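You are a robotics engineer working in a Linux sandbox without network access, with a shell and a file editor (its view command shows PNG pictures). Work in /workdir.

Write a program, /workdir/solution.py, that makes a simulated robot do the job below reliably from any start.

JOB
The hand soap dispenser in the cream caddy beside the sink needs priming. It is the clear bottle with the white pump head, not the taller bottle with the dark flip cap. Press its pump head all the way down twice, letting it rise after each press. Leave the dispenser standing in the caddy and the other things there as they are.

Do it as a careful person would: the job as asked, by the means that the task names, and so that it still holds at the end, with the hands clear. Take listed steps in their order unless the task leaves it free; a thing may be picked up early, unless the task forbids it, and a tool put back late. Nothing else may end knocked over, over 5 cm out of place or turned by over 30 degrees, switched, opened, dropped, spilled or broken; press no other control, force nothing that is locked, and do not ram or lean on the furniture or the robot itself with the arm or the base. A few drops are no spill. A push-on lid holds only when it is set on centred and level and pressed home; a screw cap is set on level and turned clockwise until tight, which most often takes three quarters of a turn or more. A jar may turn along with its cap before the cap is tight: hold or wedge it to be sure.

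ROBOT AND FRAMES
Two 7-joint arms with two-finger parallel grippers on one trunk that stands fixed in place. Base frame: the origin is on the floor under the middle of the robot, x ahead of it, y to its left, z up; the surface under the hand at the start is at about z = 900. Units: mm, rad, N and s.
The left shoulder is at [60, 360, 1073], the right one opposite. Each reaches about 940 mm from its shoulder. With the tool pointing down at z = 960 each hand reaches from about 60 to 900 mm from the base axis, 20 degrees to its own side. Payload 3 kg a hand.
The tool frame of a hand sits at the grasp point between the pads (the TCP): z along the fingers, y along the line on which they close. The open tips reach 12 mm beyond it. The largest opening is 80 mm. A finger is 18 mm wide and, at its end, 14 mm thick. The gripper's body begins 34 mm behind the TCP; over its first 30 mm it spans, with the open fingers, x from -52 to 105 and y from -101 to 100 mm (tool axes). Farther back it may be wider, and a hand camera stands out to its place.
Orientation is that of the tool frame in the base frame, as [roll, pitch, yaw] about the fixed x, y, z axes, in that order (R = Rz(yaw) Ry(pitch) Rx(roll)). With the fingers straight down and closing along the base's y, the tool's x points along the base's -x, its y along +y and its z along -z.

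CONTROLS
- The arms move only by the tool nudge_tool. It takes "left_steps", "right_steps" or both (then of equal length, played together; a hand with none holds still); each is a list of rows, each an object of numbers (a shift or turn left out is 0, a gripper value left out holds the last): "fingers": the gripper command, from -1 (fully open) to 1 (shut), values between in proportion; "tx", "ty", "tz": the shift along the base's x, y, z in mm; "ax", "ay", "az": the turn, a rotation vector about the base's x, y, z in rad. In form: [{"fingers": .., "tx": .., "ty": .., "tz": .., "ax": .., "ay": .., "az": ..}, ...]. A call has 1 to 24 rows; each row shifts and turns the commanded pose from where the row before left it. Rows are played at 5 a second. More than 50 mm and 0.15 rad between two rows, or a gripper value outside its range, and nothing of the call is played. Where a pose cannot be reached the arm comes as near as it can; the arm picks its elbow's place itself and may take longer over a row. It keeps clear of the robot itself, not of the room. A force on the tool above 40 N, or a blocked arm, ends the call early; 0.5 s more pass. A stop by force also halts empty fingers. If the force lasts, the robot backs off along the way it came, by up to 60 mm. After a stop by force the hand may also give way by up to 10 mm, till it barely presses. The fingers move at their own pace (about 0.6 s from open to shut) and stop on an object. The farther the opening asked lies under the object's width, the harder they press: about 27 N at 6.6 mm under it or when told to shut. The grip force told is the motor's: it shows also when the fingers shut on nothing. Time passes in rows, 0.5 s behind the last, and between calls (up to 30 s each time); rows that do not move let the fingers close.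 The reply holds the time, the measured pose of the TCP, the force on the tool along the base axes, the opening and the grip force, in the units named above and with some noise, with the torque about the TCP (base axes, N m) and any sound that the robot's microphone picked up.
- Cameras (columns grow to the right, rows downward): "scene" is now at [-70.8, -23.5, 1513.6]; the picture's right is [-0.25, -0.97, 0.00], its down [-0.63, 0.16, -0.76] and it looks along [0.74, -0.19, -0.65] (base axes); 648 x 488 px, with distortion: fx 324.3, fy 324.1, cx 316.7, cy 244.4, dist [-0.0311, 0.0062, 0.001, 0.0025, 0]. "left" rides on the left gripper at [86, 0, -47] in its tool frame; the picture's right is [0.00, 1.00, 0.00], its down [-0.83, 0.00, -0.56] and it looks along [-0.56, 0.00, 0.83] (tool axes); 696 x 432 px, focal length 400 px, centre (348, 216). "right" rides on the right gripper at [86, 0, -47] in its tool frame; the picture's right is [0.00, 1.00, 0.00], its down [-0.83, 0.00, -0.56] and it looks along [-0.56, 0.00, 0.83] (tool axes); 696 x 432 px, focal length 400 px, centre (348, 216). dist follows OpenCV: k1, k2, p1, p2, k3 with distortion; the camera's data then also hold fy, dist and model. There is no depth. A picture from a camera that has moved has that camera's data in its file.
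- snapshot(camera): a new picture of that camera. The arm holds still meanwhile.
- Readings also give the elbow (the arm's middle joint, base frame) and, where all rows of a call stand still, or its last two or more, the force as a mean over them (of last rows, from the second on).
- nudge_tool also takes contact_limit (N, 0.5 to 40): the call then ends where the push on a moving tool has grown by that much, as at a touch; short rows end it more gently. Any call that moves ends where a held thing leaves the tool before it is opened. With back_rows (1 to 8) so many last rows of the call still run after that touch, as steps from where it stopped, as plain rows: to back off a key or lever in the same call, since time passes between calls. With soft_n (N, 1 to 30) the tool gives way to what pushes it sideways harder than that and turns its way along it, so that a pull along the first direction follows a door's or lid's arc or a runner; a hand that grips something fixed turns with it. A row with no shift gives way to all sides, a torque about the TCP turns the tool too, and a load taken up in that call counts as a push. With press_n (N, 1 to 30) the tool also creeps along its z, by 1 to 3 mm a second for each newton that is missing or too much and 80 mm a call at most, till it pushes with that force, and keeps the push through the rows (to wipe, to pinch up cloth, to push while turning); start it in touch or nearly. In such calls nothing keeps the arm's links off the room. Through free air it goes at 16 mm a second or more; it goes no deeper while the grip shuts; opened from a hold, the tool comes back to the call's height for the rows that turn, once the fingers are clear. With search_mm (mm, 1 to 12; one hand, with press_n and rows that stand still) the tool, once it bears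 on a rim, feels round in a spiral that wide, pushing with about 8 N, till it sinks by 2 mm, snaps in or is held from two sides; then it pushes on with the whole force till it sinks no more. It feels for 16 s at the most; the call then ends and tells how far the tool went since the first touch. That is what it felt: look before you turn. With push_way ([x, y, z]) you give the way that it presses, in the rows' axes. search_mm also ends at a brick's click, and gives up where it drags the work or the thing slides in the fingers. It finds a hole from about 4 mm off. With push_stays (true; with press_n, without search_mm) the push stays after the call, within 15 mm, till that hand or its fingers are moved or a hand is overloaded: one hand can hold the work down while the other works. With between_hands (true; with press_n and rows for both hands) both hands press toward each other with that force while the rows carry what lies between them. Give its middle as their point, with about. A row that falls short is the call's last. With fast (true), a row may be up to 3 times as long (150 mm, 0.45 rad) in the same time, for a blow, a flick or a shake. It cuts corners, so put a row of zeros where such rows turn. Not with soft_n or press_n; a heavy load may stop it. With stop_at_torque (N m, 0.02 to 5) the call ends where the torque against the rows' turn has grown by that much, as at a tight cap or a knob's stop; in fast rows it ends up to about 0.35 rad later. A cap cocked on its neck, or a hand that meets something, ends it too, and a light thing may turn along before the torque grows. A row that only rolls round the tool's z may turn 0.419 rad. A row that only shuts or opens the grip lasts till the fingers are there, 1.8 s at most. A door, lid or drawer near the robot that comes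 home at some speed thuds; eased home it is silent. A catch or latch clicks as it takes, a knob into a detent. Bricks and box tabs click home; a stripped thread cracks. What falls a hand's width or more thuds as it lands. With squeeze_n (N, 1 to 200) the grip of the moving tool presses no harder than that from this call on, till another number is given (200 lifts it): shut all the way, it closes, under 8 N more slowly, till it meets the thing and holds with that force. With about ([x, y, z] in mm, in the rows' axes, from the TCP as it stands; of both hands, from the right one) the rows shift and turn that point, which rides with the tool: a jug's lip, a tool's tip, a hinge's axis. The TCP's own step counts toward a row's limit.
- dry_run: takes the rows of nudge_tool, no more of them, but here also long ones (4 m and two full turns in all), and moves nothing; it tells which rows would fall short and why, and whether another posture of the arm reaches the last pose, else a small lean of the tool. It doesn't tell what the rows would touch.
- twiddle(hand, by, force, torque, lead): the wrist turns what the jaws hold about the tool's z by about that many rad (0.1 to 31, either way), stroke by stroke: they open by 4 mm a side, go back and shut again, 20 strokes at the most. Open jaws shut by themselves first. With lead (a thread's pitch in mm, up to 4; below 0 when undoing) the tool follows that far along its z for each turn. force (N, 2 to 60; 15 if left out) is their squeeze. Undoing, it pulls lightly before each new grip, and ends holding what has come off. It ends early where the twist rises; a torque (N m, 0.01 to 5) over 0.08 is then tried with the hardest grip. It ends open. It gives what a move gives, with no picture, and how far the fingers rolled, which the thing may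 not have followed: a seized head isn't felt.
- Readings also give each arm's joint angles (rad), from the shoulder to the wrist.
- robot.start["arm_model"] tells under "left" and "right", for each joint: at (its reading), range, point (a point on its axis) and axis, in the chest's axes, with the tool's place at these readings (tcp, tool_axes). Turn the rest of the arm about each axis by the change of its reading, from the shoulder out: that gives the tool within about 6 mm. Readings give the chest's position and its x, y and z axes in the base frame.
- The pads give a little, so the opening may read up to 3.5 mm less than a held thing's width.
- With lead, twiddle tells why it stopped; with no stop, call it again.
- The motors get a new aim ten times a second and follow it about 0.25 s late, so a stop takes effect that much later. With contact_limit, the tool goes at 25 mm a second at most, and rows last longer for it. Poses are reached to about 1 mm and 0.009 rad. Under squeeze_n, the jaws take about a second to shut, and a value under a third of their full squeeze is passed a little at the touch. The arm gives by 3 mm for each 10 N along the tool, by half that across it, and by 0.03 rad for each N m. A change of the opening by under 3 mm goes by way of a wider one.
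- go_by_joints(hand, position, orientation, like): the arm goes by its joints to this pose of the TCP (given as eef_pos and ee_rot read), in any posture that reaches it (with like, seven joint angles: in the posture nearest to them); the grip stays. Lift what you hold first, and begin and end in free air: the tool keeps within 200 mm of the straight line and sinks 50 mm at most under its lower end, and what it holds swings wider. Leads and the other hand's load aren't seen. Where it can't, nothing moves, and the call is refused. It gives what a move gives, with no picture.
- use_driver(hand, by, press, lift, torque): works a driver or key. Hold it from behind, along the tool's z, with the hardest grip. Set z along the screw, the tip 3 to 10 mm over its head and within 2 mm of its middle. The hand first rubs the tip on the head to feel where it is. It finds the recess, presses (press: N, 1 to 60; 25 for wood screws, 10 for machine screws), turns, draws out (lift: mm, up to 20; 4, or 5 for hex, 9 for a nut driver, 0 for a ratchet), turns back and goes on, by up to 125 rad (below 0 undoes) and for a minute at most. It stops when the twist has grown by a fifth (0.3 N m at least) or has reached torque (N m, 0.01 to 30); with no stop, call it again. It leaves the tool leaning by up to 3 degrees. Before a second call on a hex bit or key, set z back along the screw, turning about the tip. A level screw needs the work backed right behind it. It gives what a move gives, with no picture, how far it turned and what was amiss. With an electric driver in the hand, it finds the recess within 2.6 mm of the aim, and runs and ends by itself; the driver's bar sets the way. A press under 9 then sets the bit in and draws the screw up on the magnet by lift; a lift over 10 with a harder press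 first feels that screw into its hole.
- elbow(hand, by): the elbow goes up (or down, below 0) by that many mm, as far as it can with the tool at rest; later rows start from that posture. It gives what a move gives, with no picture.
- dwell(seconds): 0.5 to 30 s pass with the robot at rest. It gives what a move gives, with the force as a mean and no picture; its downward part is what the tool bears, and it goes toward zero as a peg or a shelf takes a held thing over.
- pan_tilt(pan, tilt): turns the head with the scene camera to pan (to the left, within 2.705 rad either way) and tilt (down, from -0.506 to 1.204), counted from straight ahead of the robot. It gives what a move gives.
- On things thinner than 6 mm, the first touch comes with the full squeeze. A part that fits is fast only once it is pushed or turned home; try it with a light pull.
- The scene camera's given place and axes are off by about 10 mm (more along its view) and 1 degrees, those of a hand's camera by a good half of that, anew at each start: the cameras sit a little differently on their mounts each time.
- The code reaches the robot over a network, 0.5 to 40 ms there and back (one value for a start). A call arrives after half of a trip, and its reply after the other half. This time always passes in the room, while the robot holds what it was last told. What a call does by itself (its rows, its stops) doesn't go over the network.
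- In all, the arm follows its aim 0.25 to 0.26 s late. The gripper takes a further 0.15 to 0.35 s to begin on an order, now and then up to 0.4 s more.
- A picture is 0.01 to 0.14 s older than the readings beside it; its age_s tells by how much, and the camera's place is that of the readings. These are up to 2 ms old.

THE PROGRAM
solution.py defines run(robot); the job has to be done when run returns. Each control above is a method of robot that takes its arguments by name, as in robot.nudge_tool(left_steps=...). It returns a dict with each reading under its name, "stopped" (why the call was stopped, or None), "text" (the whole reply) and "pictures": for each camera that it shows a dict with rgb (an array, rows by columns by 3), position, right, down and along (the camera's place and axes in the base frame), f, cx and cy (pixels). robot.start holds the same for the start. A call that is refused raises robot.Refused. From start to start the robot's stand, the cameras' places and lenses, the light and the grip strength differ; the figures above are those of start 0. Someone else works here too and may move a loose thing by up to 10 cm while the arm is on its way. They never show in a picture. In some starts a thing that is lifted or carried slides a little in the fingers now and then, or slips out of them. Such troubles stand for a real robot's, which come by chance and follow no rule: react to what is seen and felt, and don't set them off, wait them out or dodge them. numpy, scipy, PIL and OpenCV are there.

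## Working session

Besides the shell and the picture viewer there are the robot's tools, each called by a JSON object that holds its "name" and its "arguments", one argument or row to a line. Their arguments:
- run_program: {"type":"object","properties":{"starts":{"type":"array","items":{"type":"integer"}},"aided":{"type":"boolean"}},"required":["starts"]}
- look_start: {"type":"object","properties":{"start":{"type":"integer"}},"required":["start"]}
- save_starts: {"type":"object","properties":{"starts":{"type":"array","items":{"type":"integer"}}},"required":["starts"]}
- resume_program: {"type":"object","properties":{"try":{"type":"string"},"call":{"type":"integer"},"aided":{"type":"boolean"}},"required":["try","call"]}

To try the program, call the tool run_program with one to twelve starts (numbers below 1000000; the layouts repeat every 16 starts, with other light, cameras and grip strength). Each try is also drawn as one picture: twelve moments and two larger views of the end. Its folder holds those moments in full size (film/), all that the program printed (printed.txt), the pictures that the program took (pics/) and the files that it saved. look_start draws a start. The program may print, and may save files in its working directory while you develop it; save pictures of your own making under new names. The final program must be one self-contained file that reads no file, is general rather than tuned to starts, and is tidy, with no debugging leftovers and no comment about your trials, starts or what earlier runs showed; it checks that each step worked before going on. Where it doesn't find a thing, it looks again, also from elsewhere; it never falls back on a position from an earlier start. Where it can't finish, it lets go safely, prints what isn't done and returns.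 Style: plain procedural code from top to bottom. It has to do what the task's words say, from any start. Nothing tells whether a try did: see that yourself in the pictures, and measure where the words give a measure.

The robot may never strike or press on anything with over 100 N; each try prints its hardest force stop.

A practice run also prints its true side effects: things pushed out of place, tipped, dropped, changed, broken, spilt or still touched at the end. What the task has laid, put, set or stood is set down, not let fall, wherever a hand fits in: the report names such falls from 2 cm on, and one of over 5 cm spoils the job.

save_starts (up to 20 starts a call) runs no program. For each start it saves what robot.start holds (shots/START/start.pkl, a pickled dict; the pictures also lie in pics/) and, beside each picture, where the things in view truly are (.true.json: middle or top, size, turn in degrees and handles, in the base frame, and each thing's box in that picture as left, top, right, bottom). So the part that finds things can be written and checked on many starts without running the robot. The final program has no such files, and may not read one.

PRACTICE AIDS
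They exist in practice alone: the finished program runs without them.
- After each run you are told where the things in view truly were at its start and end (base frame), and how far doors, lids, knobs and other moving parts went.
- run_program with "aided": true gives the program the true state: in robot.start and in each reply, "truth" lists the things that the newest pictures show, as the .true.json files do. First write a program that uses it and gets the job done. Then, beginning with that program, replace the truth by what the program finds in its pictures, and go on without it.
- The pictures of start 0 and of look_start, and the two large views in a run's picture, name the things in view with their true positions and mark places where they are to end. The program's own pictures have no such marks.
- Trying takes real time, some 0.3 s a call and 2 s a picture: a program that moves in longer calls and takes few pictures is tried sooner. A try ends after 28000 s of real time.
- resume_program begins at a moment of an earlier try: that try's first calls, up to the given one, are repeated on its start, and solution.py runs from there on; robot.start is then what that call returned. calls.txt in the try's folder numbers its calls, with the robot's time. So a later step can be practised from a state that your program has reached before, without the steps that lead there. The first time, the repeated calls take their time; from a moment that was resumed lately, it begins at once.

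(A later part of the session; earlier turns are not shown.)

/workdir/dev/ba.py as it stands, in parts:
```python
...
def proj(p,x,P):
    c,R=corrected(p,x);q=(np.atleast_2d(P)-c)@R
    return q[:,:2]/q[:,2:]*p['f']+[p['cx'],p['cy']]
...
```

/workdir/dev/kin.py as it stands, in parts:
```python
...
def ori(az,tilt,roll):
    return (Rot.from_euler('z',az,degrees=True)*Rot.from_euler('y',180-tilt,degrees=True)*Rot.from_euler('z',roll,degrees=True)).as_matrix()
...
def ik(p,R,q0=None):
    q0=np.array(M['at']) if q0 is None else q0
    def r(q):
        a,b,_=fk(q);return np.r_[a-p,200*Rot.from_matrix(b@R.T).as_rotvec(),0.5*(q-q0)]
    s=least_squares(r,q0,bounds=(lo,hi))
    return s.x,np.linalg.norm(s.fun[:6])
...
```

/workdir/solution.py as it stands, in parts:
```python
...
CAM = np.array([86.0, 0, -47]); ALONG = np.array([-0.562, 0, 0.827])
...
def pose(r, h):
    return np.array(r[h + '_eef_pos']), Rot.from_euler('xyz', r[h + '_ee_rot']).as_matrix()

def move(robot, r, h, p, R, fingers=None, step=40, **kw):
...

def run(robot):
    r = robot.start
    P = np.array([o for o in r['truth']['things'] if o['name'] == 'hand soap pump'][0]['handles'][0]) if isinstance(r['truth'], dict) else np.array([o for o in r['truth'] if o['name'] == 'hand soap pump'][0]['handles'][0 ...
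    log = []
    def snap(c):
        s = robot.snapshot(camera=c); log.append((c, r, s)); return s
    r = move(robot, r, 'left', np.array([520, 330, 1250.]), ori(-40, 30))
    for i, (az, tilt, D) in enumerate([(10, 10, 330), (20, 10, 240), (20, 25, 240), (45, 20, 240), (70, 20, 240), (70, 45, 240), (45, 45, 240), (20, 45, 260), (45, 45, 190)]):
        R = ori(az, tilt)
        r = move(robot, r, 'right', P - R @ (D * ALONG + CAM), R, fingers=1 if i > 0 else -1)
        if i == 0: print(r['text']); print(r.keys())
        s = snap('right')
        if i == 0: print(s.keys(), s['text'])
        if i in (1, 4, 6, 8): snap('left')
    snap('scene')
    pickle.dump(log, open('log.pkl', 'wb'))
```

View /workdir/dev/a.png

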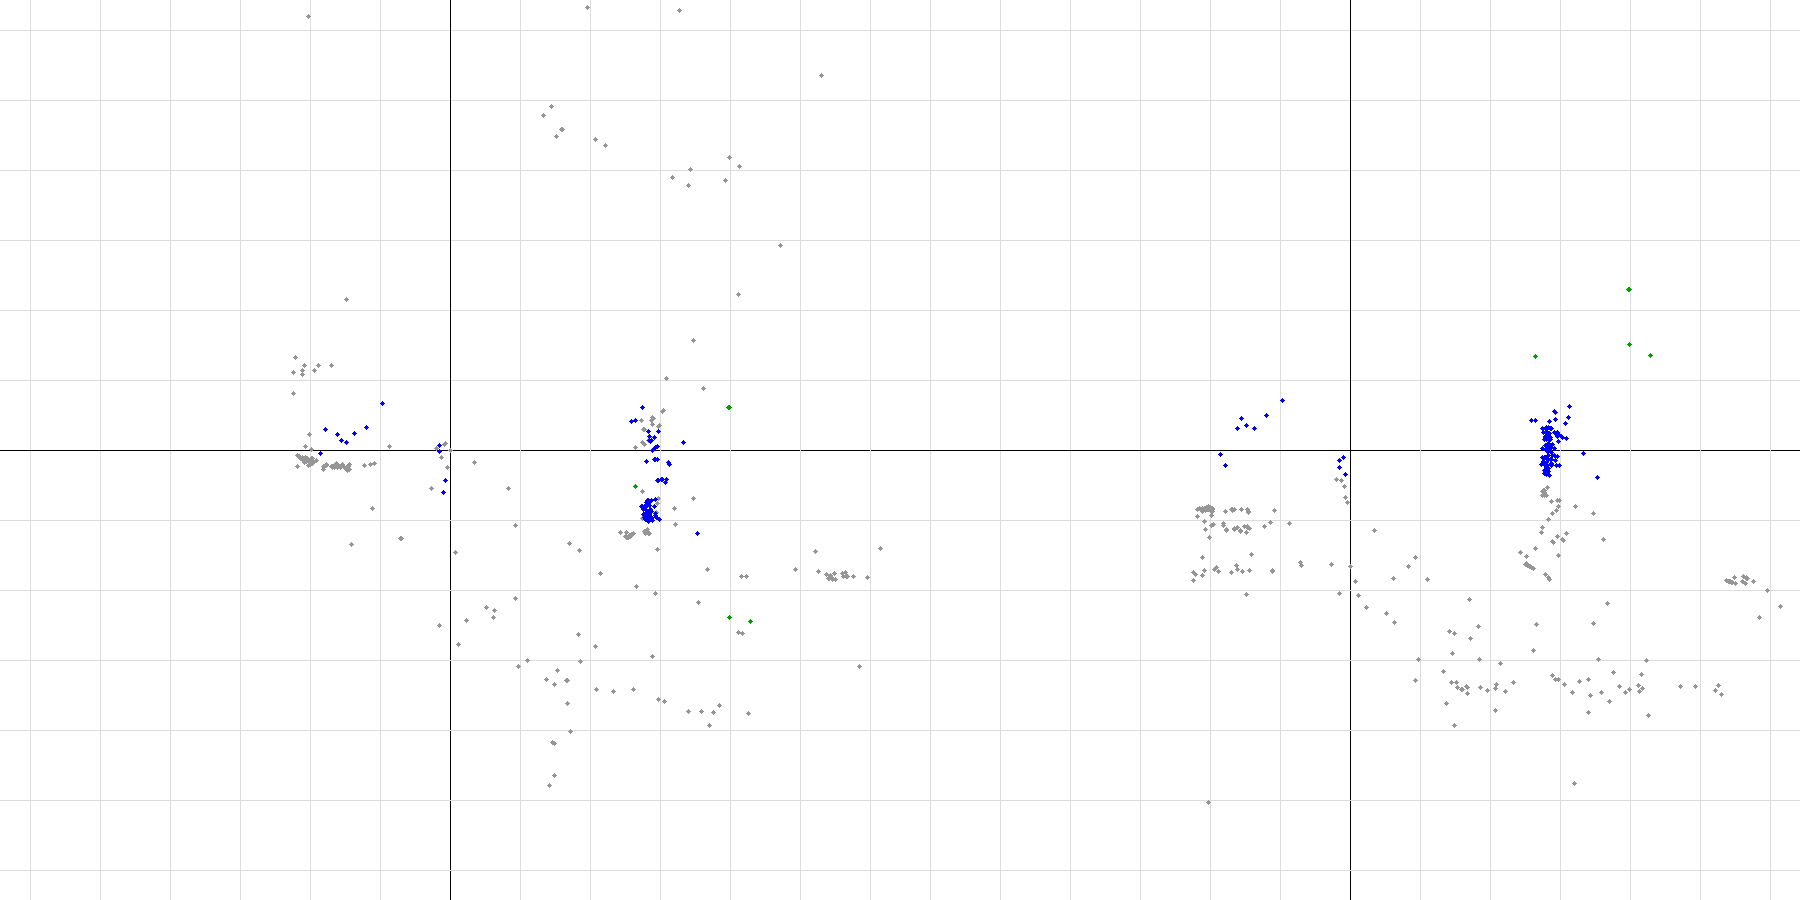

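View /workdir/dev/b.png

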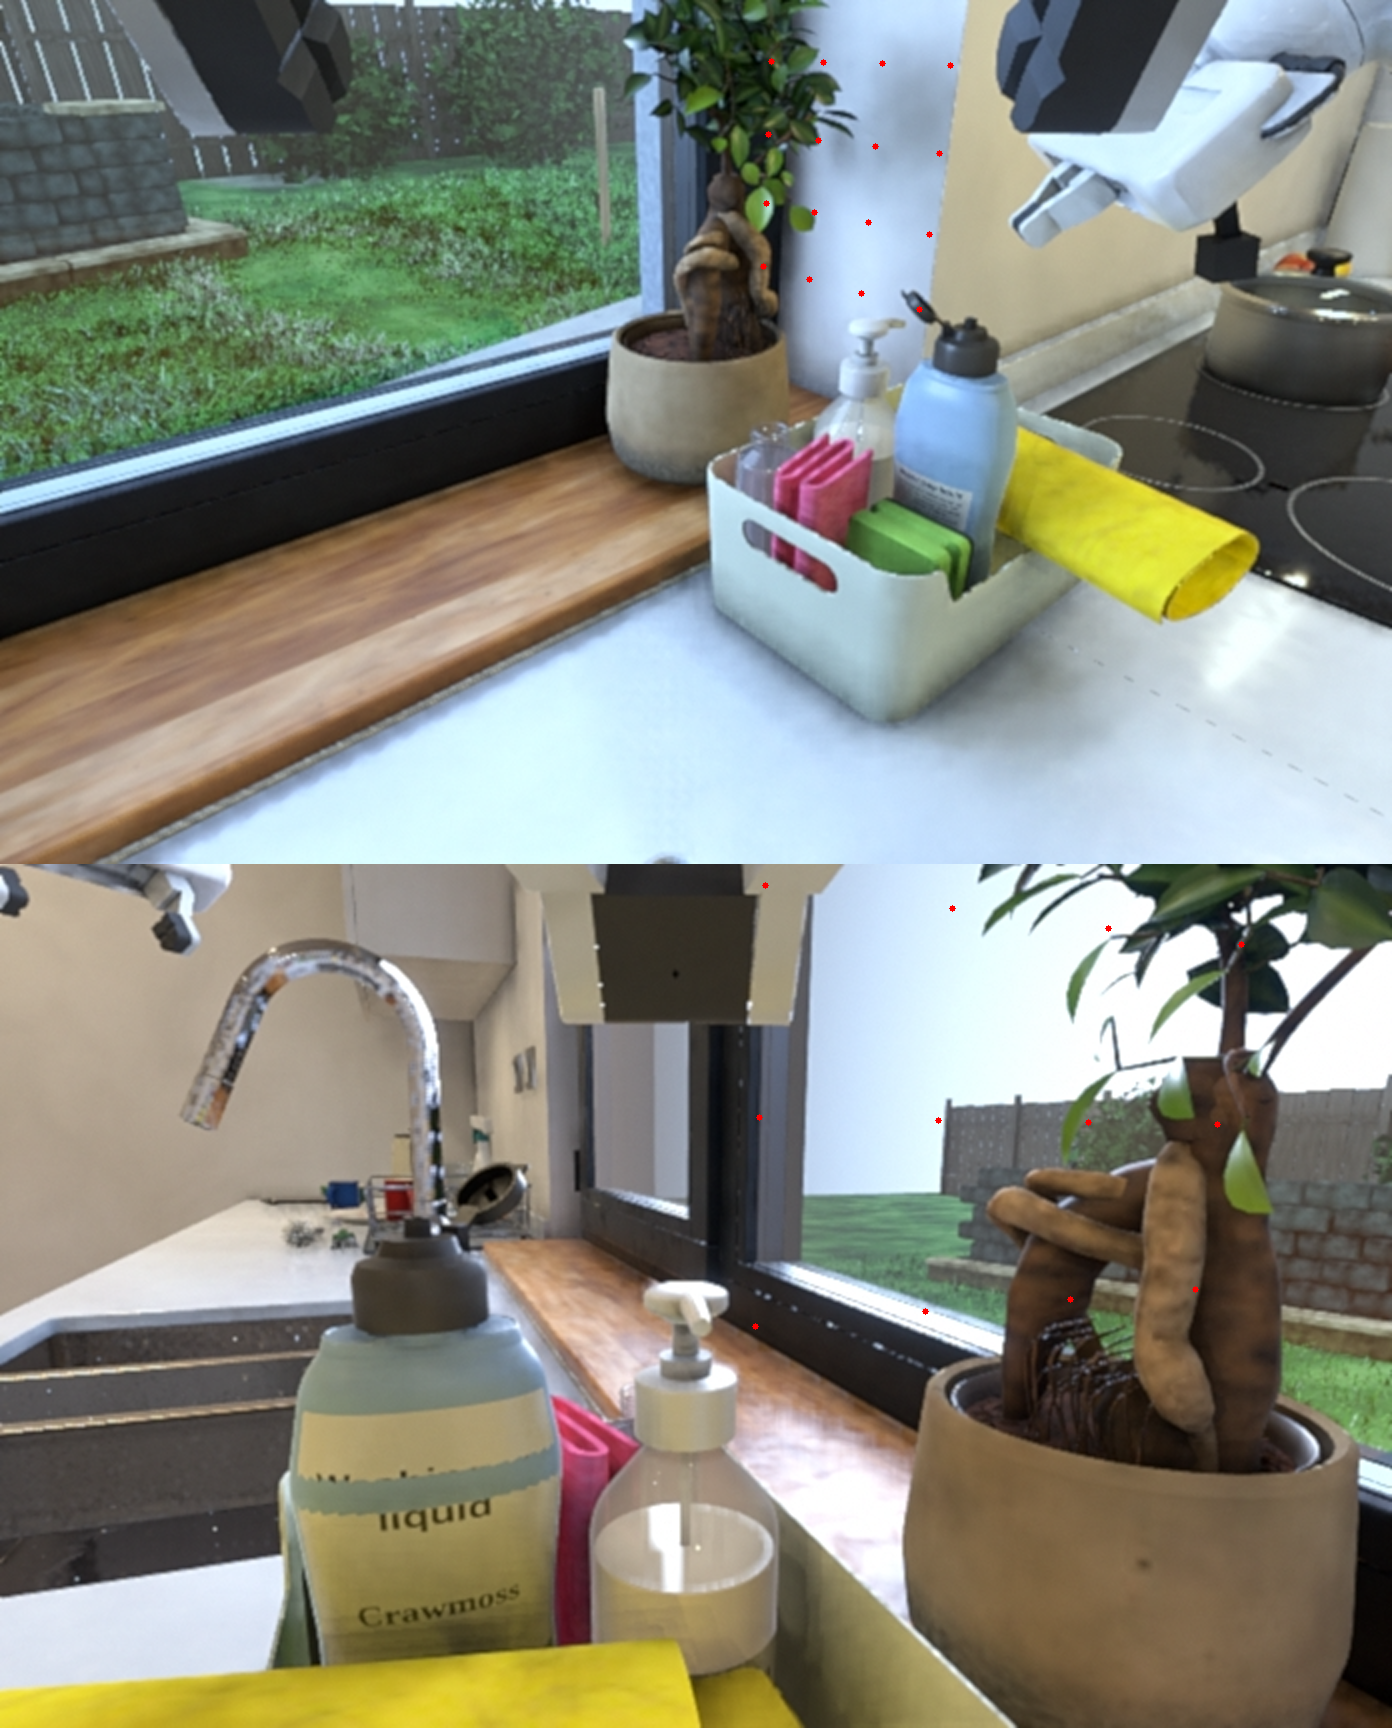

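```bash
cd /workdir; cat > dev/clear2.py <<'E'
import numpy as np,sys,itertools
sys.path.insert(0,'dev')
from kin import *
rng=np.random.default_rng(0)
def ell(c,r,n=1500):
    v=rng.normal(size=(n,3));v/=np.linalg.norm(v,axis=1)[:,None];return c+v*r
def cyl(c,rx,ry,z0,z1,n=800):
    a=rng.uniform(0,6.283,n);return np.c_[c[0]+rx*np.cos(a),c[1]+ry*np.sin(a),rng.choice(np.linspace(z0,z1,6),n)]
O={'cap':np.r_[cyl((-75,8),19,19,-12,13),cyl((-75,8),5,5,13,20),cyl((-75,8),37,22,-90,-20)],
 'flip':ell(np.array([-53,27,27]),13),
 'bonsai':np.r_[ell(np.array([175,-46,150]),np.array([92,130,80])),ell(np.array([130,-50,55]),np.array([35,50,30])),cyl((175,-5),77,77,-160,-56)],
 'wall':np.c_[np.full(3000,85),rng.uniform(-500,-165,3000),rng.uniform(-100,400,3000)],
 'cloth':np.c_[rng.uniform(-220,45,3000),rng.uniform(-130,0,3000),np.full(3000,-72)]}
B=[((-10,-16,-10),(10,16,12)),((-11,-28,-36),(11,28,-10)),((-24,-101,-50),(24,101,-34)),((-33,-103,-125),(33,103,-50)),((65,-22,-68),(105,22,-28)),((30,-10,-85),(90,10,-55)),((-55,-55,-290),(55,55,-100))]
B52=[((-52,-101,-64),(33,101,-34))]
def dist(q,B): return min(np.linalg.norm(np.maximum(0,np.maximum(np.array(lo)-q,q-np.array(hi))),axis=1).min() for lo,hi in B)
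res=[]
for az,tilt,roll in itertools.product((10,25,35,45,55,65,75,85),(25,35,45,55,65),(0,30,45,60,90,-30,-45,-60,-90)):
    R=ori(az,tilt,roll)
    cs=np.array([[sx*9,sy*14,12] for sx in(-1,1) for sy in(-1,1)])@R.T
    low=cs[cs[:,2]<cs[:,2].min()+.1].mean(0)
    p=np.array([0,0,-13])-low
    d={k:dist((v-p)@R,B) for k,v in O.items()}
    d52=min(dist((v-p)@R,B52) for v in O.values())
    res.append((min(d.values()),az,tilt,roll,d,d52,p))
res.sort(key=lambda r:-r[0])
for r in res[:30]+[r for r in res if r[3]==0][:14]+[r for r in res if abs(r[3])==90][:10]:
    R=ori(*r[1:4]);q,e=ik(np.array([849,-8,1087])+r[6],R)
    print(round(r[0]),r[1:4],{k:round(v) for k,v in r[4].items()},'52:',round(r[5]),'ik',round(e,1),q.round(2))
E
python3 dev/clear2.py
```

```text
21 (85, 55, 45) {'cap': 25, 'flip': 21, 'bonsai': 36, 'wall': 25, 'cloth': 22} 52: 21 ik 0.0 [ 0.09  1.11  0.53  0.59  0.46  1.15 -0.56]
18 (75, 55, -60) {'cap': 25, 'flip': 37, 'bonsai': 21, 'wall': 52, 'cloth': 18} 52: 7 ik 0.0 [-0.11  1.02  0.85  0.97  0.17  0.8  -2.23]
17 (85, 45, 45) {'cap': 22, 'flip': 17, 'bonsai': 30, 'wall': 25, 'cloth': 35} 52: 13 ik 8.0 [ 0.1   1.19  0.77  0.47  0.01  1.22 -0.39]
15 (55, 45, -90) {'cap': 20, 'flip': 24, 'bonsai': 15, 'wall': 70, 'cloth': 30} 52: 0 ik 0.0 [-0.1   0.94  0.81  1.11 -0.24  0.61 -2.15]
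15 (45, 25, -90) {'cap': 16, 'flip': 17, 'bonsai': 15, 'wall': 74, 'cloth': 58} 52: 0 ik 7.2 [ 0.34  1.09  0.18  0.47 -0.    1.16 -1.96]
15 (85, 55, 60) {'cap': 15, 'flip': 25, 'bonsai': 40, 'wall': 24, 'cloth': 18} 52: 14 ik 1.6 [ 0.05  1.24  0.9   0.47  0.06  1.18 -0.21]
15 (75, 45, -60) {'cap': 22, 'flip': 32, 'bonsai': 15, 'wall': 51, 'cloth': 33} 52: 6 ik 0.0 [ 0.06  1.04  0.64  0.73  0.13  1.01 -2.12]
14 (55, 55, -90) {'cap': 19, 'flip': 26, 'bonsai': 21, 'wall': 67, 'cloth': 14} 52: 0 ik 0.0 [-0.28  1.05  1.06  1.25 -0.44  0.41 -2.12]
14 (65, 55, -60) {'cap': 14, 'flip': 30, 'bonsai': 28, 'wall': 63, 'cloth': 18} 52: 0 ik 0.0 [-0.21  1.02  0.98  1.16 -0.07  0.57 -1.98]
13 (75, 45, 30) {'cap': 15, 'flip': 13, 'bonsai': 26, 'wall': 43, 'cloth': 26} 52: 8 ik 0.0 [ 0.11  0.95  0.44  0.84  0.35  0.97 -0.62]
13 (85, 35, 45) {'cap': 18, 'flip': 13, 'bonsai': 20, 'wall': 25, 'cloth': 50} 52: 4 ik 18.8 [ 0.16  1.14  0.6   0.47  0.01  1.26 -0.34]
12 (45, 35, -90) {'cap': 12, 'flip': 17, 'bonsai': 21, 'wall': 74, 'cloth': 47} 52: 0 ik 0.0 [ 0.1   0.9   0.54  0.95 -0.23  0.79 -1.91]
12 (75, 55, 45) {'cap': 12, 'flip': 18, 'bonsai': 55, 'wall': 37, 'cloth': 22} 52: 17 ik 0.0 [ 0.05  0.91  0.49  0.98  0.57  0.85 -0.54]
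12 (65, 45, -60) {'cap': 12, 'flip': 25, 'bonsai': 19, 'wall': 69, 'cloth': 33} 52: 0 ik 0.0 [-0.02  0.95  0.7   0.98  0.02  0.77 -1.92]
11 (85, 55, -60) {'cap': 25, 'flip': 39, 'bonsai': 11, 'wall': 25, 'cloth': 18} 52: 14 ik 0.6 [ 0.05  1.24  0.87  0.47  0.09  1.18 -2.3 ]
11 (85, 45, 60) {'cap': 11, 'flip': 22, 'bonsai': 34, 'wall': 23, 'cloth': 33} 52: 21 ik 11.0 [ 0.09  1.19  0.77  0.47  0.01  1.21 -0.13]
11 (85, 55, 90) {'cap': 11, 'flip': 25, 'bonsai': 40, 'wall': 44, 'cloth': 14} 52: 14 ik 0.5 [0.06 1.22 0.8  0.47 0.16 1.19 0.3 ]
11 (75, 55, 30) {'cap': 14, 'flip': 17, 'bonsai': 34, 'wall': 34, 'cloth': 11} 52: 9 ik 0.0 [ 0.02  0.89  0.53  1.02  0.54  0.82 -0.81]
11 (85, 55, 30) {'cap': 20, 'flip': 20, 'bonsai': 19, 'wall': 32, 'cloth': 11} 52: 3 ik 0.0 [ 0.06  1.05  0.54  0.71  0.48  1.11 -0.85]
10 (75, 55, -45) {'cap': 17, 'flip': 36, 'bonsai': 10, 'wall': 44, 'cloth': 22} 52: 6 ik 0.0 [-0.07  1.02  0.77  0.93  0.25  0.83 -2.  ]
10 (85, 45, 30) {'cap': 19, 'flip': 16, 'bonsai': 10, 'wall': 33, 'cloth': 26} 52: 0 ik 4.9 [ 0.1   1.19  0.76  0.47  0.02  1.23 -0.66]
10 (75, 65, -45) {'cap': 19, 'flip': 39, 'bonsai': 11, 'wall': 44, 'cloth': 10} 52: 7 ik 0.0 [-0.21  1.08  0.99  1.06  0.27  0.69 -2.12]
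10 (75, 45, 45) {'cap': 10, 'flip': 13, 'bonsai': 47, 'wall': 37, 'cloth': 35} 52: 13 ik 0.0 [ 0.14  0.98  0.41  0.77  0.37  1.01 -0.36]
10 (45, 45, -90) {'cap': 10, 'flip': 18, 'bonsai': 28, 'wall': 73, 'cloth': 30} 52: 0 ik 0.0 [-0.08  0.89  0.74  1.18 -0.35  0.5  -1.88]
10 (75, 65, 45) {'cap': 12, 'flip': 21, 'bonsai': 60, 'wall': 34, 'cloth': 10} 52: 7 ik 0.0 [-0.01  0.89  0.55  1.08  0.8   0.78 -0.76]
9 (65, 35, -60) {'cap': 9, 'flip': 21, 'bonsai': 11, 'wall': 73, 'cloth': 49} 52: 0 ik 0.0 [ 0.2   1.08  0.46  0.55  0.02  1.1  -1.85]
9 (85, 65, 45) {'cap': 25, 'flip': 26, 'bonsai': 42, 'wall': 24, 'cloth': 9} 52: 7 ik 0.0 [ 0.01  1.04  0.57  0.81  0.68  1.05 -0.74]
9 (85, 45, 90) {'cap': 9, 'flip': 17, 'bonsai': 34, 'wall': 44, 'cloth': 30} 52: 27 ik 9.7 [0.09 1.19 0.77 0.47 0.01 1.22 0.39]
9 (65, 55, -90) {'cap': 28, 'flip': 30, 'bonsai': 9, 'wall': 66, 'cloth': 14} 52: 4 ik 0.0 [-0.26  1.08  1.08  1.16 -0.24  0.57 -2.42]
9 (85, 25, 60) {'cap': 9, 'flip': 11, 'bonsai': 18, 'wall': 37, 'cloth': 58} 52: 7 ik 33.3 [ 0.23  1.1   0.43  0.47  0.    1.28 -0.04]
3 (75, 55, 0) {'cap': 6, 'flip': 21, 'bonsai': 4, 'wall': 30, 'cloth': 3} 52: 1 ik 0.0 [-0.03  0.95  0.63  0.99  0.43  0.82 -1.29]
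1 (65, 35, 0) {'cap': 2, 'flip': 1, 'bonsai': 4, 'wall': 49, 'cloth': 37} 52: 0 ik 0.0 [ 0.19  0.99  0.39  0.71  0.12  1.03 -0.84]
0 (75, 45, 0) {'cap': 6, 'flip': 14, 'bonsai': 0, 'wall': 32, 'cloth': 19} 52: 1 ik 0.0 [ 0.09  0.99  0.51  0.79  0.27  0.99 -1.13]
0 (10, 25, 0) {'cap': 0, 'flip': 0, 'bonsai': 68, 'wall': 86, 'cloth': 55} 52: 0 ik 1.7 [ 0.47  1.08 -0.11  0.47 -0.02  1.16  0.27]
0 (10, 35, 0) {'cap': 0, 'flip': 0, 'bonsai': 84, 'wall': 93, 'cloth': 37} 52: 0 ik 0.0 [ 0.42  0.8   0.03  1.04 -0.26  0.73  0.4 ]
0 (10, 45, 0) {'cap': 0, 'flip': 0, 'bonsai': 94, 'wall': 102, 'cloth': 19} 52: 0 ik 0.0 [ 0.45  0.73 -0.04  1.24 -0.38  0.43  0.54]
0 (10, 55, 0) {'cap': 0, 'flip': 0, 'bonsai': 98, 'wall': 109, 'cloth': 3} 52: 0 ik 0.0 [ 0.6   0.72 -0.28  1.36 -0.45  0.16  0.71]
0 (10, 65, 0) {'cap': 0, 'flip': 0, 'bonsai': 99, 'wall': 116, 'cloth': 0} 52: 0 ik 0.0 [ 0.89  0.83 -0.66  1.45  0.01 -0.1   0.51]
0 (25, 25, 0) {'cap': 0, 'flip': 0, 'bonsai': 48, 'wall': 82, 'cloth': 55} 52: 0 ik 0.1 [ 0.39  1.06  0.09  0.52 -0.08  1.13 -0.  ]
0 (25, 35, 0) {'cap': 0, 'flip': 0, 'bonsai': 59, 'wall': 83, 'cloth': 37} 52: 0 ik 0.0 [ 0.32  0.79  0.16  1.07 -0.14  0.68  0.04]
0 (25, 45, 0) {'cap': 0, 'flip': 0, 'bonsai': 69, 'wall': 85, 'cloth': 19} 52: 0 ik 0.0 [ 0.29  0.72  0.17  1.28 -0.19  0.36  0.08]
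0 (25, 55, 0) {'cap': 0, 'flip': 0, 'bonsai': 79, 'wall': 90, 'cloth': 3} 52: 0 ik 0.0 [ 0.3   0.71  0.13  1.4  -0.24  0.08  0.15]
0 (25, 65, 0) {'cap': 0, 'flip': 0, 'bonsai': 88, 'wall': 95, 'cloth': 0} 52: 0 ik 0.0 [ 0.38  0.73  0.01  1.46 -0.2  -0.19  0.17]
0 (35, 25, 0) {'cap': 11, 'flip': 0, 'bonsai': 30, 'wall': 81, 'cloth': 55} 52: 0 ik 1.0 [ 0.37  1.08  0.11  0.47 -0.01  1.16 -0.21]
15 (55, 45, -90) {'cap': 20, 'flip': 24, 'bonsai': 15, 'wall': 70, 'cloth': 30} 52: 0 ik 0.0 [-0.1   0.94  0.81  1.11 -0.24  0.61 -2.15]
15 (45, 25, -90) {'cap': 16, 'flip': 17, 'bonsai': 15, 'wall': 74, 'cloth': 58} 52: 0 ik 7.2 [ 0.34  1.09  0.18  0.47 -0.    1.16 -1.96]
14 (55, 55, -90) {'cap': 19, 'flip': 26, 'bonsai': 21, 'wall': 67, 'cloth': 14} 52: 0 ik 0.0 [-0.28  1.05  1.06  1.25 -0.44  0.41 -2.12]
12 (45, 35, -90) {'cap': 12, 'flip': 17, 'bonsai': 21, 'wall': 74, 'cloth': 47} 52: 0 ik 0.0 [ 0.1   0.9   0.54  0.95 -0.23  0.79 -1.91]
11 (85, 55, 90) {'cap': 11, 'flip': 25, 'bonsai': 40, 'wall': 44, 'cloth': 14} 52: 14 ik 0.5 [0.06 1.22 0.8  0.47 0.16 1.19 0.3 ]
10 (45, 45, -90) {'cap': 10, 'flip': 18, 'bonsai': 28, 'wall': 73, 'cloth': 30} 52: 0 ik 0.0 [-0.08  0.89  0.74  1.18 -0.35  0.5  -1.88]
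9 (85, 45, 90) {'cap': 9, 'flip': 17, 'bonsai': 34, 'wall': 44, 'cloth': 30} 52: 27 ik 9.7 [0.09 1.19 0.77 0.47 0.01 1.22 0.39]
9 (65, 55, -90) {'cap': 28, 'flip': 30, 'bonsai': 9, 'wall': 66, 'cloth': 14} 52: 4 ik 0.0 [-0.26  1.08  1.08  1.16 -0.24  0.57 -2.42]
9 (55, 35, -90) {'cap': 22, 'flip': 23, 'bonsai': 9, 'wall': 70, 'cloth': 47} 52: 0 ik 0.0 [ 0.1   0.96  0.57  0.85 -0.14  0.9  -2.14]
9 (85, 35, 90) {'cap': 9, 'flip': 10, 'bonsai': 31, 'wall': 44, 'cloth': 47} 52: 21 ik 20.3 [0.16 1.14 0.6  0.47 0.01 1.25 0.44]
```

```bash
cd /workdir; python3 - <<'E'
s=open('solution.py').read()
s=s[:s.index('def run(')]
open('dev/head.py','w').write(s)
s+='''
def run(robot):
    r = robot.start
    log = []
    def snap(c):
        robot.dwell(seconds=0.5)
        s = robot.snapshot(camera=c); log.append((c, r, s)); return s
    R = ori(-90, 56)
    r = move(robot, r, 'left', np.array([450, 230, 1300.]), R)
    print(snap('left')['pictures']['left']['position'])
    for az in (0, 45, 90):
        r = move(robot, r, 'right', np.array([450, -140, 1150.]), ori(az, 0), fingers=1)
        snap('left')
    pickle.dump(log, open('log.pkl', 'wb'))
'''
open('solution.py','w').write(s)
E
```

```text
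(no output)
```

{"name": "run_program", "arguments": {
  "starts": [0],
  "aided": true
}}

```text
start 0: the program ran to its end; ended at 13 s after 12 calls; force stops 0; side effects: none; picture: runs/004_start0/film.png
truly, at the start (base frame, mm): hand soap pump middle [748.0, -11.0, 1082.0], slid to -0.0 (shut 0.0, open 11.0); tap spout middle [625.0, 603.0, 1206.0], turned to 0.0 degrees (shut 0.0, open 50.0); flip cap middle [695.0, 17.0, 1113.0], turned to 138.0 degrees (shut 0.0, open 150.0); tap lever middle [695.0, 531.0, 1042.0], turned to -0.0 degrees (shut 0.0, open 50.0); tap heat knob middle [697.0, 550.0, 1039.0], turned to 0.0 degrees (shut 0.0, open 70.0); cleaning cloth middle [631.0, -54.0, 992.0]; sponge cloth middle [721.0, 60.0, 963.0]; washing-up liquid bottle middle [674.0, 0.0, 1005.0], turned 0.0 degrees; scouring sponge middle [664.0, 46.0, 951.0]
truly, at the end (base frame, mm): hand soap pump middle [748.0, -11.0, 1082.0], slid to -0.0 (shut 0.0, open 11.0); cleaning cloth middle [631.0, -54.0, 992.0]; flip cap middle [695.0, 17.0, 1113.0], turned to 138.0 degrees (shut 0.0, open 150.0); washing-up liquid bottle middle [674.0, 0.0, 1005.0], turned 0.0 degrees; scouring sponge middle [732.0, -85.0, 958.0]; scouring sponge middle [664.0, 46.0, 951.0]; sink caddy middle [705.0, -17.0, 952.0], turned -90.0 degrees; scouring sponge middle [735.0, -84.0, 922.0]; hand soap bottle middle [749.0, -8.0, 984.0], turned -90.0 degrees; hob power key middle [295.0, -388.0, 906.0], slid to -0.0 (shut 0.0, open 2.0); sponge cloth middle [721.0, 60.0, 963.0]; hob minus key middle [295.0, -428.0, 906.0], slid to -0.0 (shut 0.0, open 2.0); small glass bottle middle [759.0, 67.0, 966.0], turned -90.0 degrees; tap spout middle [625.0,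 603.0, 1206.0], turned to 0.0 degrees (shut 0.0, open 50.0); hob plus key middle [295.0, -468.0, 906.0], slid to -0.0 (shut 0.0, open 2.0)
truly, parts that move: hand soap pump slides from 0 (shut) to 11 (open) mm: -0 at the start, -0 to -0 on the way, -0 at the end; tap spout turns from 0 (shut) to 50 (open) degrees: 0 at the start, 0 to 0 on the way, 0 at the end; flip cap turns from 0 (shut) to 150 (open) degrees: 138 at the start, 138 to 138 on the way, 138 at the end; tap lever turns from 0 (shut) to 50 (open) degrees: -0 at the start, -0 to -0 on the way, -0 at the end; tap heat knob turns from 0 (shut) to 70 (open) degrees: 0 at the start, 0 to 0 on the way, 0 at the end; hob power key slides from 0 (shut) to 2 (open) mm: -0 at the start, -0 to -0 on the way, -0 at the end; hob minus key slides from 0 (shut) to 2 (open) mm: -0 at the start, -0 to -0 on the way, -0 at the end; hob plus key slides from 0 (shut) to 2 (open) mm: -0 at the start, -0 to -0 on the way, -0 at the end
left err [ 0.2 -0.2  1.2] 0.005 None [0.452, -0.592, -0.398, 2.236, 0.771, 1.391, -1.585] [] 3.5
[ 450.6  316.5 1255.4]
right err [ 0.2 -3.1  1.7] 0.002 None [0.279, -0.361, 0.199, 2.236, 0.077, 1.262, 0.443] [] 6.4
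right err [ 0.6  2.9 -0.8] 0.006 None [0.393, -0.344, 0.11, 2.231, 0.042, 1.255, -0.307] [] 9.4
right err [-0.9  0.2 -1. ] 0.006 None [0.496, -0.354, 0.016, 2.246, 0.009, 1.244, -1.063] [] 12.4
```

```bash
cd /workdir; python3 - <<'E'
import sys;sys.path.insert(0,'dev')
from ba import *
L=pickle.load(open('runs/004_start0/log.pkl','rb'))
T=[]
for c,r,s in L[1:]:
    p=s['pictures'][c];k=3
    im=cv2.resize(p['rgb'],None,fx=k,fy=k,interpolation=cv2.INTER_CUBIC)
    R=Rot.from_euler('xyz',r['right_ee_rot']).as_matrix();t=np.array(r['right_eef_pos'])
    for z in (12,-34,-64,-100,-140):
        for xy in [(a,0) for a in (-52,-30,0,30,105)]+[(0,b) for b in (-100,100)]:
            u=(proj(p,np.zeros(6),t+R@[*xy,z])[0]+.5)*k;cv2.circle(im,(int(u[0]),int(u[1])),3,(255,0,0),-1)
    T.append(im[::-1,::-1][100:1150,700:1400])
cv2.imwrite('dev/b.png',np.hstack(T)[...,::-1])
E
```

```text
(no output)
```

View /workdir/dev/b.png

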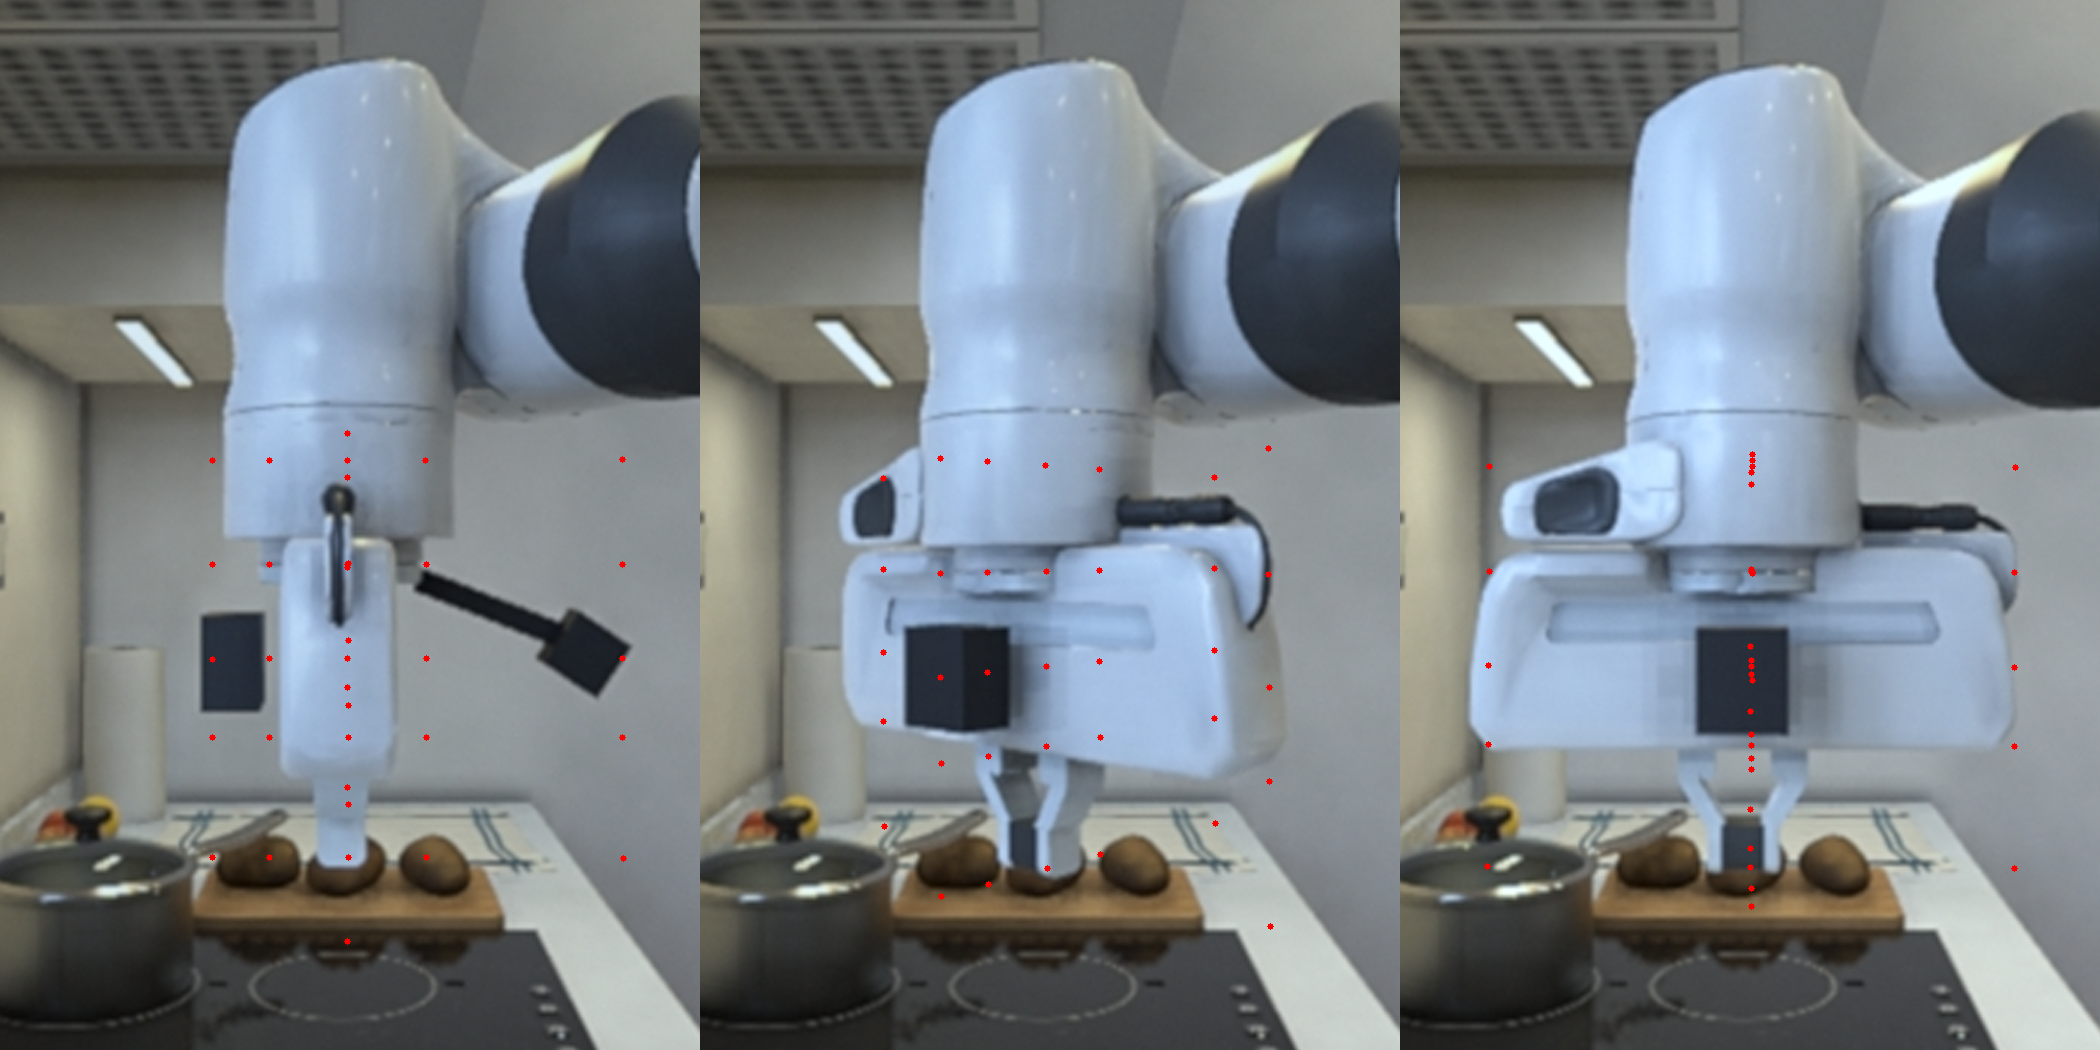

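```bash
cd /workdir; python3 - <<'E'
s=open('dev/clear2.py').read()
import re
a=s.index('B=[');b=s.index('B52=')
s=s[:a]+"B=[((-10,-15,-8),(10,15,12)),((-11,-21,-20),(11,21,-8)),((-11,-27,-36),(11,27,-20)),((-20,-102,-60),(20,102,-34)),((-24,-102,-110),(24,102,-60)),((-27,-50,-110),(27,50,-55)),((-32,-32,-110),(32,32,-75)),((-52,-17,-82),(-28,17,-46)),((70,-22,-85),(106,22,-46)),((30,-6,-98),(80,6,-68)),((-44,-44,-290),(44,44,-108)),((-25,-95,-145),(25,95,-108))]\n"+s[b:]
s=s.replace("(10,25,35,45,55,65,75,85),(25,35,45,55,65),(0,30,45,60,90,-30,-45,-60,-90)","(35,40,45,50,55,60,65,70,75),(30,35,40,45,50,55,60),(0,30,45,60,90,-45,-60,-75,-90,-105,-120,180)")
s=s.replace("res[:30]+[r for r in res if r[3]==0][:14]+[r for r in res if abs(r[3])==90][:10]","res[:16]+[r for r in res if r[3]==0][:5]+[r for r in res if r[3]==-90][:14]+[r for r in res if r[3]==90][:4]+[r for r in res if r[3]==180][:3]")
open('dev/clear2.py','w').write(s)
E
python3 dev/clear2.py
```

```text
24 (75, 50, -60) {'cap': 27, 'flip': 30, 'bonsai': 24, 'wall': 54, 'cloth': 26} 52: 6 ik 0.0 [-0.03  1.02  0.74  0.88  0.15  0.89 -2.17]
22 (70, 50, -60) {'cap': 22, 'flip': 26, 'bonsai': 26, 'wall': 58, 'cloth': 26} 52: 1 ik 0.0 [-0.08  0.98  0.79  0.99  0.08  0.77 -2.08]
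21 (75, 60, 45) {'cap': 26, 'flip': 24, 'bonsai': 60, 'wall': 44, 'cloth': 21} 52: 14 ik 0.0 [ 0.01  0.89  0.52  1.04  0.68  0.81 -0.65]
21 (70, 45, -60) {'cap': 21, 'flip': 23, 'bonsai': 23, 'wall': 61, 'cloth': 34} 52: 1 ik 0.0 [ 0.01  0.99  0.68  0.88  0.08  0.88 -2.03]
20 (70, 50, -75) {'cap': 21, 'flip': 25, 'bonsai': 20, 'wall': 59, 'cloth': 21} 52: 3 ik 0.0 [-0.13  1.    0.87  1.03 -0.    0.75 -2.3 ]
20 (75, 45, -60) {'cap': 26, 'flip': 26, 'bonsai': 20, 'wall': 57, 'cloth': 34} 52: 6 ik 0.0 [ 0.06  1.04  0.64  0.73  0.13  1.01 -2.12]
20 (75, 55, 45) {'cap': 27, 'flip': 20, 'bonsai': 58, 'wall': 46, 'cloth': 28} 52: 17 ik 0.0 [ 0.05  0.91  0.49  0.98  0.57  0.85 -0.54]
20 (70, 40, -60) {'cap': 20, 'flip': 20, 'bonsai': 20, 'wall': 62, 'cloth': 42} 52: 2 ik 0.0 [ 0.11  1.03  0.57  0.71  0.06  1.02 -1.98]
20 (70, 60, 45) {'cap': 22, 'flip': 20, 'bonsai': 63, 'wall': 53, 'cloth': 22} 52: 13 ik 0.0 [ 0.01  0.85  0.53  1.12  0.7   0.68 -0.63]
19 (75, 35, 90) {'cap': 19, 'flip': 21, 'bonsai': 50, 'wall': 81, 'cloth': 46} 52: 19 ik 8.8 [0.18 1.13 0.54 0.47 0.01 1.2  0.6 ]
19 (75, 30, 90) {'cap': 21, 'flip': 19, 'bonsai': 47, 'wall': 81, 'cloth': 55} 52: 18 ik 16.3 [0.22 1.11 0.46 0.47 0.01 1.22 0.63]
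19 (75, 40, -60) {'cap': 25, 'flip': 23, 'bonsai': 19, 'wall': 61, 'cloth': 42} 52: 6 ik 2.1 [ 0.16  1.15  0.62  0.47  0.02  1.17 -2.05]
19 (70, 55, -60) {'cap': 22, 'flip': 29, 'bonsai': 30, 'wall': 55, 'cloth': 19} 52: 1 ik 0.0 [-0.17  1.02  0.93  1.08  0.06  0.68 -2.12]
18 (75, 55, -60) {'cap': 27, 'flip': 33, 'bonsai': 27, 'wall': 52, 'cloth': 18} 52: 7 ik 0.0 [-0.11  1.02  0.85  0.97  0.17  0.8  -2.23]
18 (65, 45, -75) {'cap': 19, 'flip': 18, 'bonsai': 24, 'wall': 64, 'cloth': 29} 52: 0 ik 0.0 [-0.06  0.95  0.77  1.02 -0.05  0.75 -2.15]
18 (75, 55, 60) {'cap': 18, 'flip': 25, 'bonsai': 52, 'wall': 53, 'cloth': 19} 52: 14 ik 0.0 [ 0.07  0.92  0.45  0.93  0.59  0.87 -0.28]
6 (75, 55, 0) {'cap': 6, 'flip': 22, 'bonsai': 7, 'wall': 30, 'cloth': 13} 52: 1 ik 0.0 [-0.03  0.95  0.63  0.99  0.43  0.82 -1.29]
5 (75, 50, 0) {'cap': 6, 'flip': 18, 'bonsai': 5, 'wall': 32, 'cloth': 22} 52: 1 ik 0.0 [ 0.03  0.96  0.57  0.91  0.35  0.9  -1.21]
4 (75, 60, 0) {'cap': 6, 'flip': 26, 'bonsai': 9, 'wall': 30, 'cloth': 4} 52: 2 ik 0.0 [-0.07  0.95  0.68  1.05  0.52  0.77 -1.39]
3 (70, 35, 0) {'cap': 5, 'flip': 4, 'bonsai': 3, 'wall': 48, 'cloth': 51} 52: 1 ik 1.3 [ 0.2   1.13  0.49  0.47  0.03  1.18 -0.9 ]
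3 (75, 45, 0) {'cap': 6, 'flip': 15, 'bonsai': 3, 'wall': 37, 'cloth': 31} 52: 1 ik 0.0 [ 0.09  0.99  0.51  0.79  0.27  0.99 -1.13]
13 (65, 55, -90) {'cap': 13, 'flip': 25, 'bonsai': 13, 'wall': 57, 'cloth': 13} 52: 4 ik 0.0 [-0.26  1.08  1.08  1.16 -0.24  0.57 -2.42]
13 (60, 45, -90) {'cap': 13, 'flip': 16, 'bonsai': 13, 'wall': 59, 'cloth': 29} 52: 0 ik 0.0 [-0.1   0.96  0.82  1.06 -0.17  0.68 -2.28]
12 (55, 45, -90) {'cap': 12, 'flip': 12, 'bonsai': 21, 'wall': 61, 'cloth': 29} 52: 0 ik 0.0 [-0.1   0.94  0.81  1.11 -0.24  0.61 -2.15]
10 (55, 40, -90) {'cap': 13, 'flip': 10, 'bonsai': 16, 'wall': 62, 'cloth': 38} 52: 0 ik 0.0 [-0.    0.93  0.69  1.   -0.18  0.74 -2.15]
10 (60, 50, -90) {'cap': 10, 'flip': 18, 'bonsai': 17, 'wall': 58, 'cloth': 21} 52: 0 ik 0.0 [-0.19  1.    0.96  1.15 -0.25  0.58 -2.28]
9 (60, 40, -90) {'cap': 17, 'flip': 13, 'bonsai': 9, 'wall': 60, 'cloth': 38} 52: 1 ik 0.0 [ 0.01  0.96  0.69  0.94 -0.12  0.81 -2.27]
9 (65, 50, -90) {'cap': 14, 'flip': 22, 'bonsai': 9, 'wall': 58, 'cloth': 21} 52: 4 ik 0.0 [-0.17  1.02  0.94  1.08 -0.15  0.66 -2.42]
9 (55, 50, -90) {'cap': 9, 'flip': 14, 'bonsai': 25, 'wall': 61, 'cloth': 21} 52: 0 ik 0.0 [-0.2   0.98  0.94  1.19 -0.33  0.5  -2.14]
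9 (55, 35, -90) {'cap': 16, 'flip': 9, 'bonsai': 12, 'wall': 63, 'cloth': 46} 52: 0 ik 0.0 [ 0.1   0.96  0.57  0.85 -0.14  0.9  -2.14]
8 (50, 45, -90) {'cap': 8, 'flip': 8, 'bonsai': 29, 'wall': 66, 'cloth': 29} 52: 0 ik 0.0 [-0.1   0.91  0.78  1.15 -0.3   0.55 -2.01]
8 (60, 55, -90) {'cap': 8, 'flip': 20, 'bonsai': 21, 'wall': 58, 'cloth': 13} 52: 0 ik 0.0 [-0.28  1.07  1.09  1.21 -0.35  0.48 -2.27]
7 (55, 30, -90) {'cap': 19, 'flip': 7, 'bonsai': 8, 'wall': 66, 'cloth': 55} 52: 0 ik 0.7 [ 0.28  1.1   0.34  0.47 -0.02  1.14 -2.16]
7 (50, 50, -90) {'cap': 7, 'flip': 10, 'bonsai': 34, 'wall': 66, 'cloth': 21} 52: 0 ik 0.0 [-0.19  0.95  0.9   1.23 -0.4   0.44 -1.99]
7 (50, 40, -90) {'cap': 11, 'flip': 7, 'bonsai': 24, 'wall': 66, 'cloth': 38} 52: 0 ik 0.0 [-0.    0.9   0.67  1.05 -0.23  0.69 -2.03]
19 (75, 35, 90) {'cap': 19, 'flip': 21, 'bonsai': 50, 'wall': 81, 'cloth': 46} 52: 19 ik 8.8 [0.18 1.13 0.54 0.47 0.01 1.2  0.6 ]
19 (75, 30, 90) {'cap': 21, 'flip': 19, 'bonsai': 47, 'wall': 81, 'cloth': 55} 52: 18 ik 16.3 [0.22 1.11 0.46 0.47 0.01 1.22 0.63]
18 (75, 40, 90) {'cap': 18, 'flip': 24, 'bonsai': 51, 'wall': 81, 'cloth': 38} 52: 21 ik 1.6 [0.16 1.15 0.59 0.47 0.05 1.17 0.56]
18 (75, 45, 90) {'cap': 18, 'flip': 27, 'bonsai': 51, 'wall': 81, 'cloth': 29} 52: 24 ik 0.0 [0.18 0.99 0.33 0.73 0.44 1.03 0.41]
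6 (75, 60, 180) {'cap': 6, 'flip': 26, 'bonsai': 9, 'wall': 30, 'cloth': 51} 52: 4 ik 0.0 [0.15 0.86 0.25 1.01 0.92 0.88 1.63]
6 (75, 55, 180) {'cap': 6, 'flip': 22, 'bonsai': 7, 'wall': 30, 'cloth': 57} 52: 3 ik 0.0 [0.18 0.88 0.22 0.96 0.81 0.92 1.73]
5 (75, 50, 180) {'cap': 6, 'flip': 18, 'bonsai': 5, 'wall': 32, 'cloth': 58} 52: 2 ik 0.0 [0.21 0.91 0.19 0.88 0.71 0.97 1.83]
```

```bash
cd /workdir; cat dev/head.py > solution.py; cat >> solution.py <<'E'
def things(r):
    t = r['truth']
    return t['things'] if isinstance(t, dict) else t
def pump(r):
    return [o for o in things(r) if o['name'] == 'hand soap pump'][0]

def run(robot):
    r = robot.start
    P = np.array(pump(r)['handles'][0])
    log = []
    def snap(c):
        nonlocal r
        r = robot.dwell(seconds=0.5)
        s = robot.snapshot(camera=c); log.append((c, r, s)); return s
    r = move(robot, r, 'left', P + [-280, 150, 90.], ori(-45, 45))
    for (az, tilt, roll, D) in [(20, 25, 0, 300), (45, 35, 20, 260)]:
        R = ori(az, tilt, roll)
        r = move(robot, r, 'right', P - R @ (D * ALONG + CAM), R, fingers=1)
        snap('right')
    R = ori(72, 55, 45)
    cs = np.array([[sx * 9, sy * 14, 12] for sx in (-1, 1) for sy in (-1, 1)]) @ R.T
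    low = cs[cs[:, 2].argmin()]
    print('low', R.T @ low)
    r = move(robot, r, 'right', P - low - 90 * R[:, 2] + [0, 0, 30], R); snap('right')
    r = move(robot, r, 'right', P - low + [0, 0, 20], R, step=20); snap('right'); snap('left')
    r = move(robot, r, 'right', P - low + [0, 0, 4], R, step=10); snap('right'); snap('left')
    for dz in [-1.5] * 22 + [1.5] * 22:
        if dz < 0 and abs(r['right_force'][2]) > 33: continue
        r = robot.nudge_tool(right_steps=[{'tz': dz}, {}, {}, {}])
        q, Q = pose(r, 'right')
        print(dz, (q + Q @ R.T @ low - P).round(1), r['right_force'], r['right_wrist_torque'], pump(r)['now'], pump(r)['centre'], r['stopped'], r['right_finger_gap'], [k for k in r if 'sound' in k or 'hear' in k])
        if dz < 0 and abs(r['right_force'][2]) > 33: print(r['text']); snap('right'); snap('left')
    r = move(robot, r, 'right', P - low + [0, 0, 20], R, step=20); snap('right'); snap('left')
    r = move(robot, r, 'right', P - low - 90 * R[:, 2] + [0, 0, 30], R); snap('right')
    pickle.dump(log, open('log.pkl', 'wb'))
E
```

```text
(no output)
```

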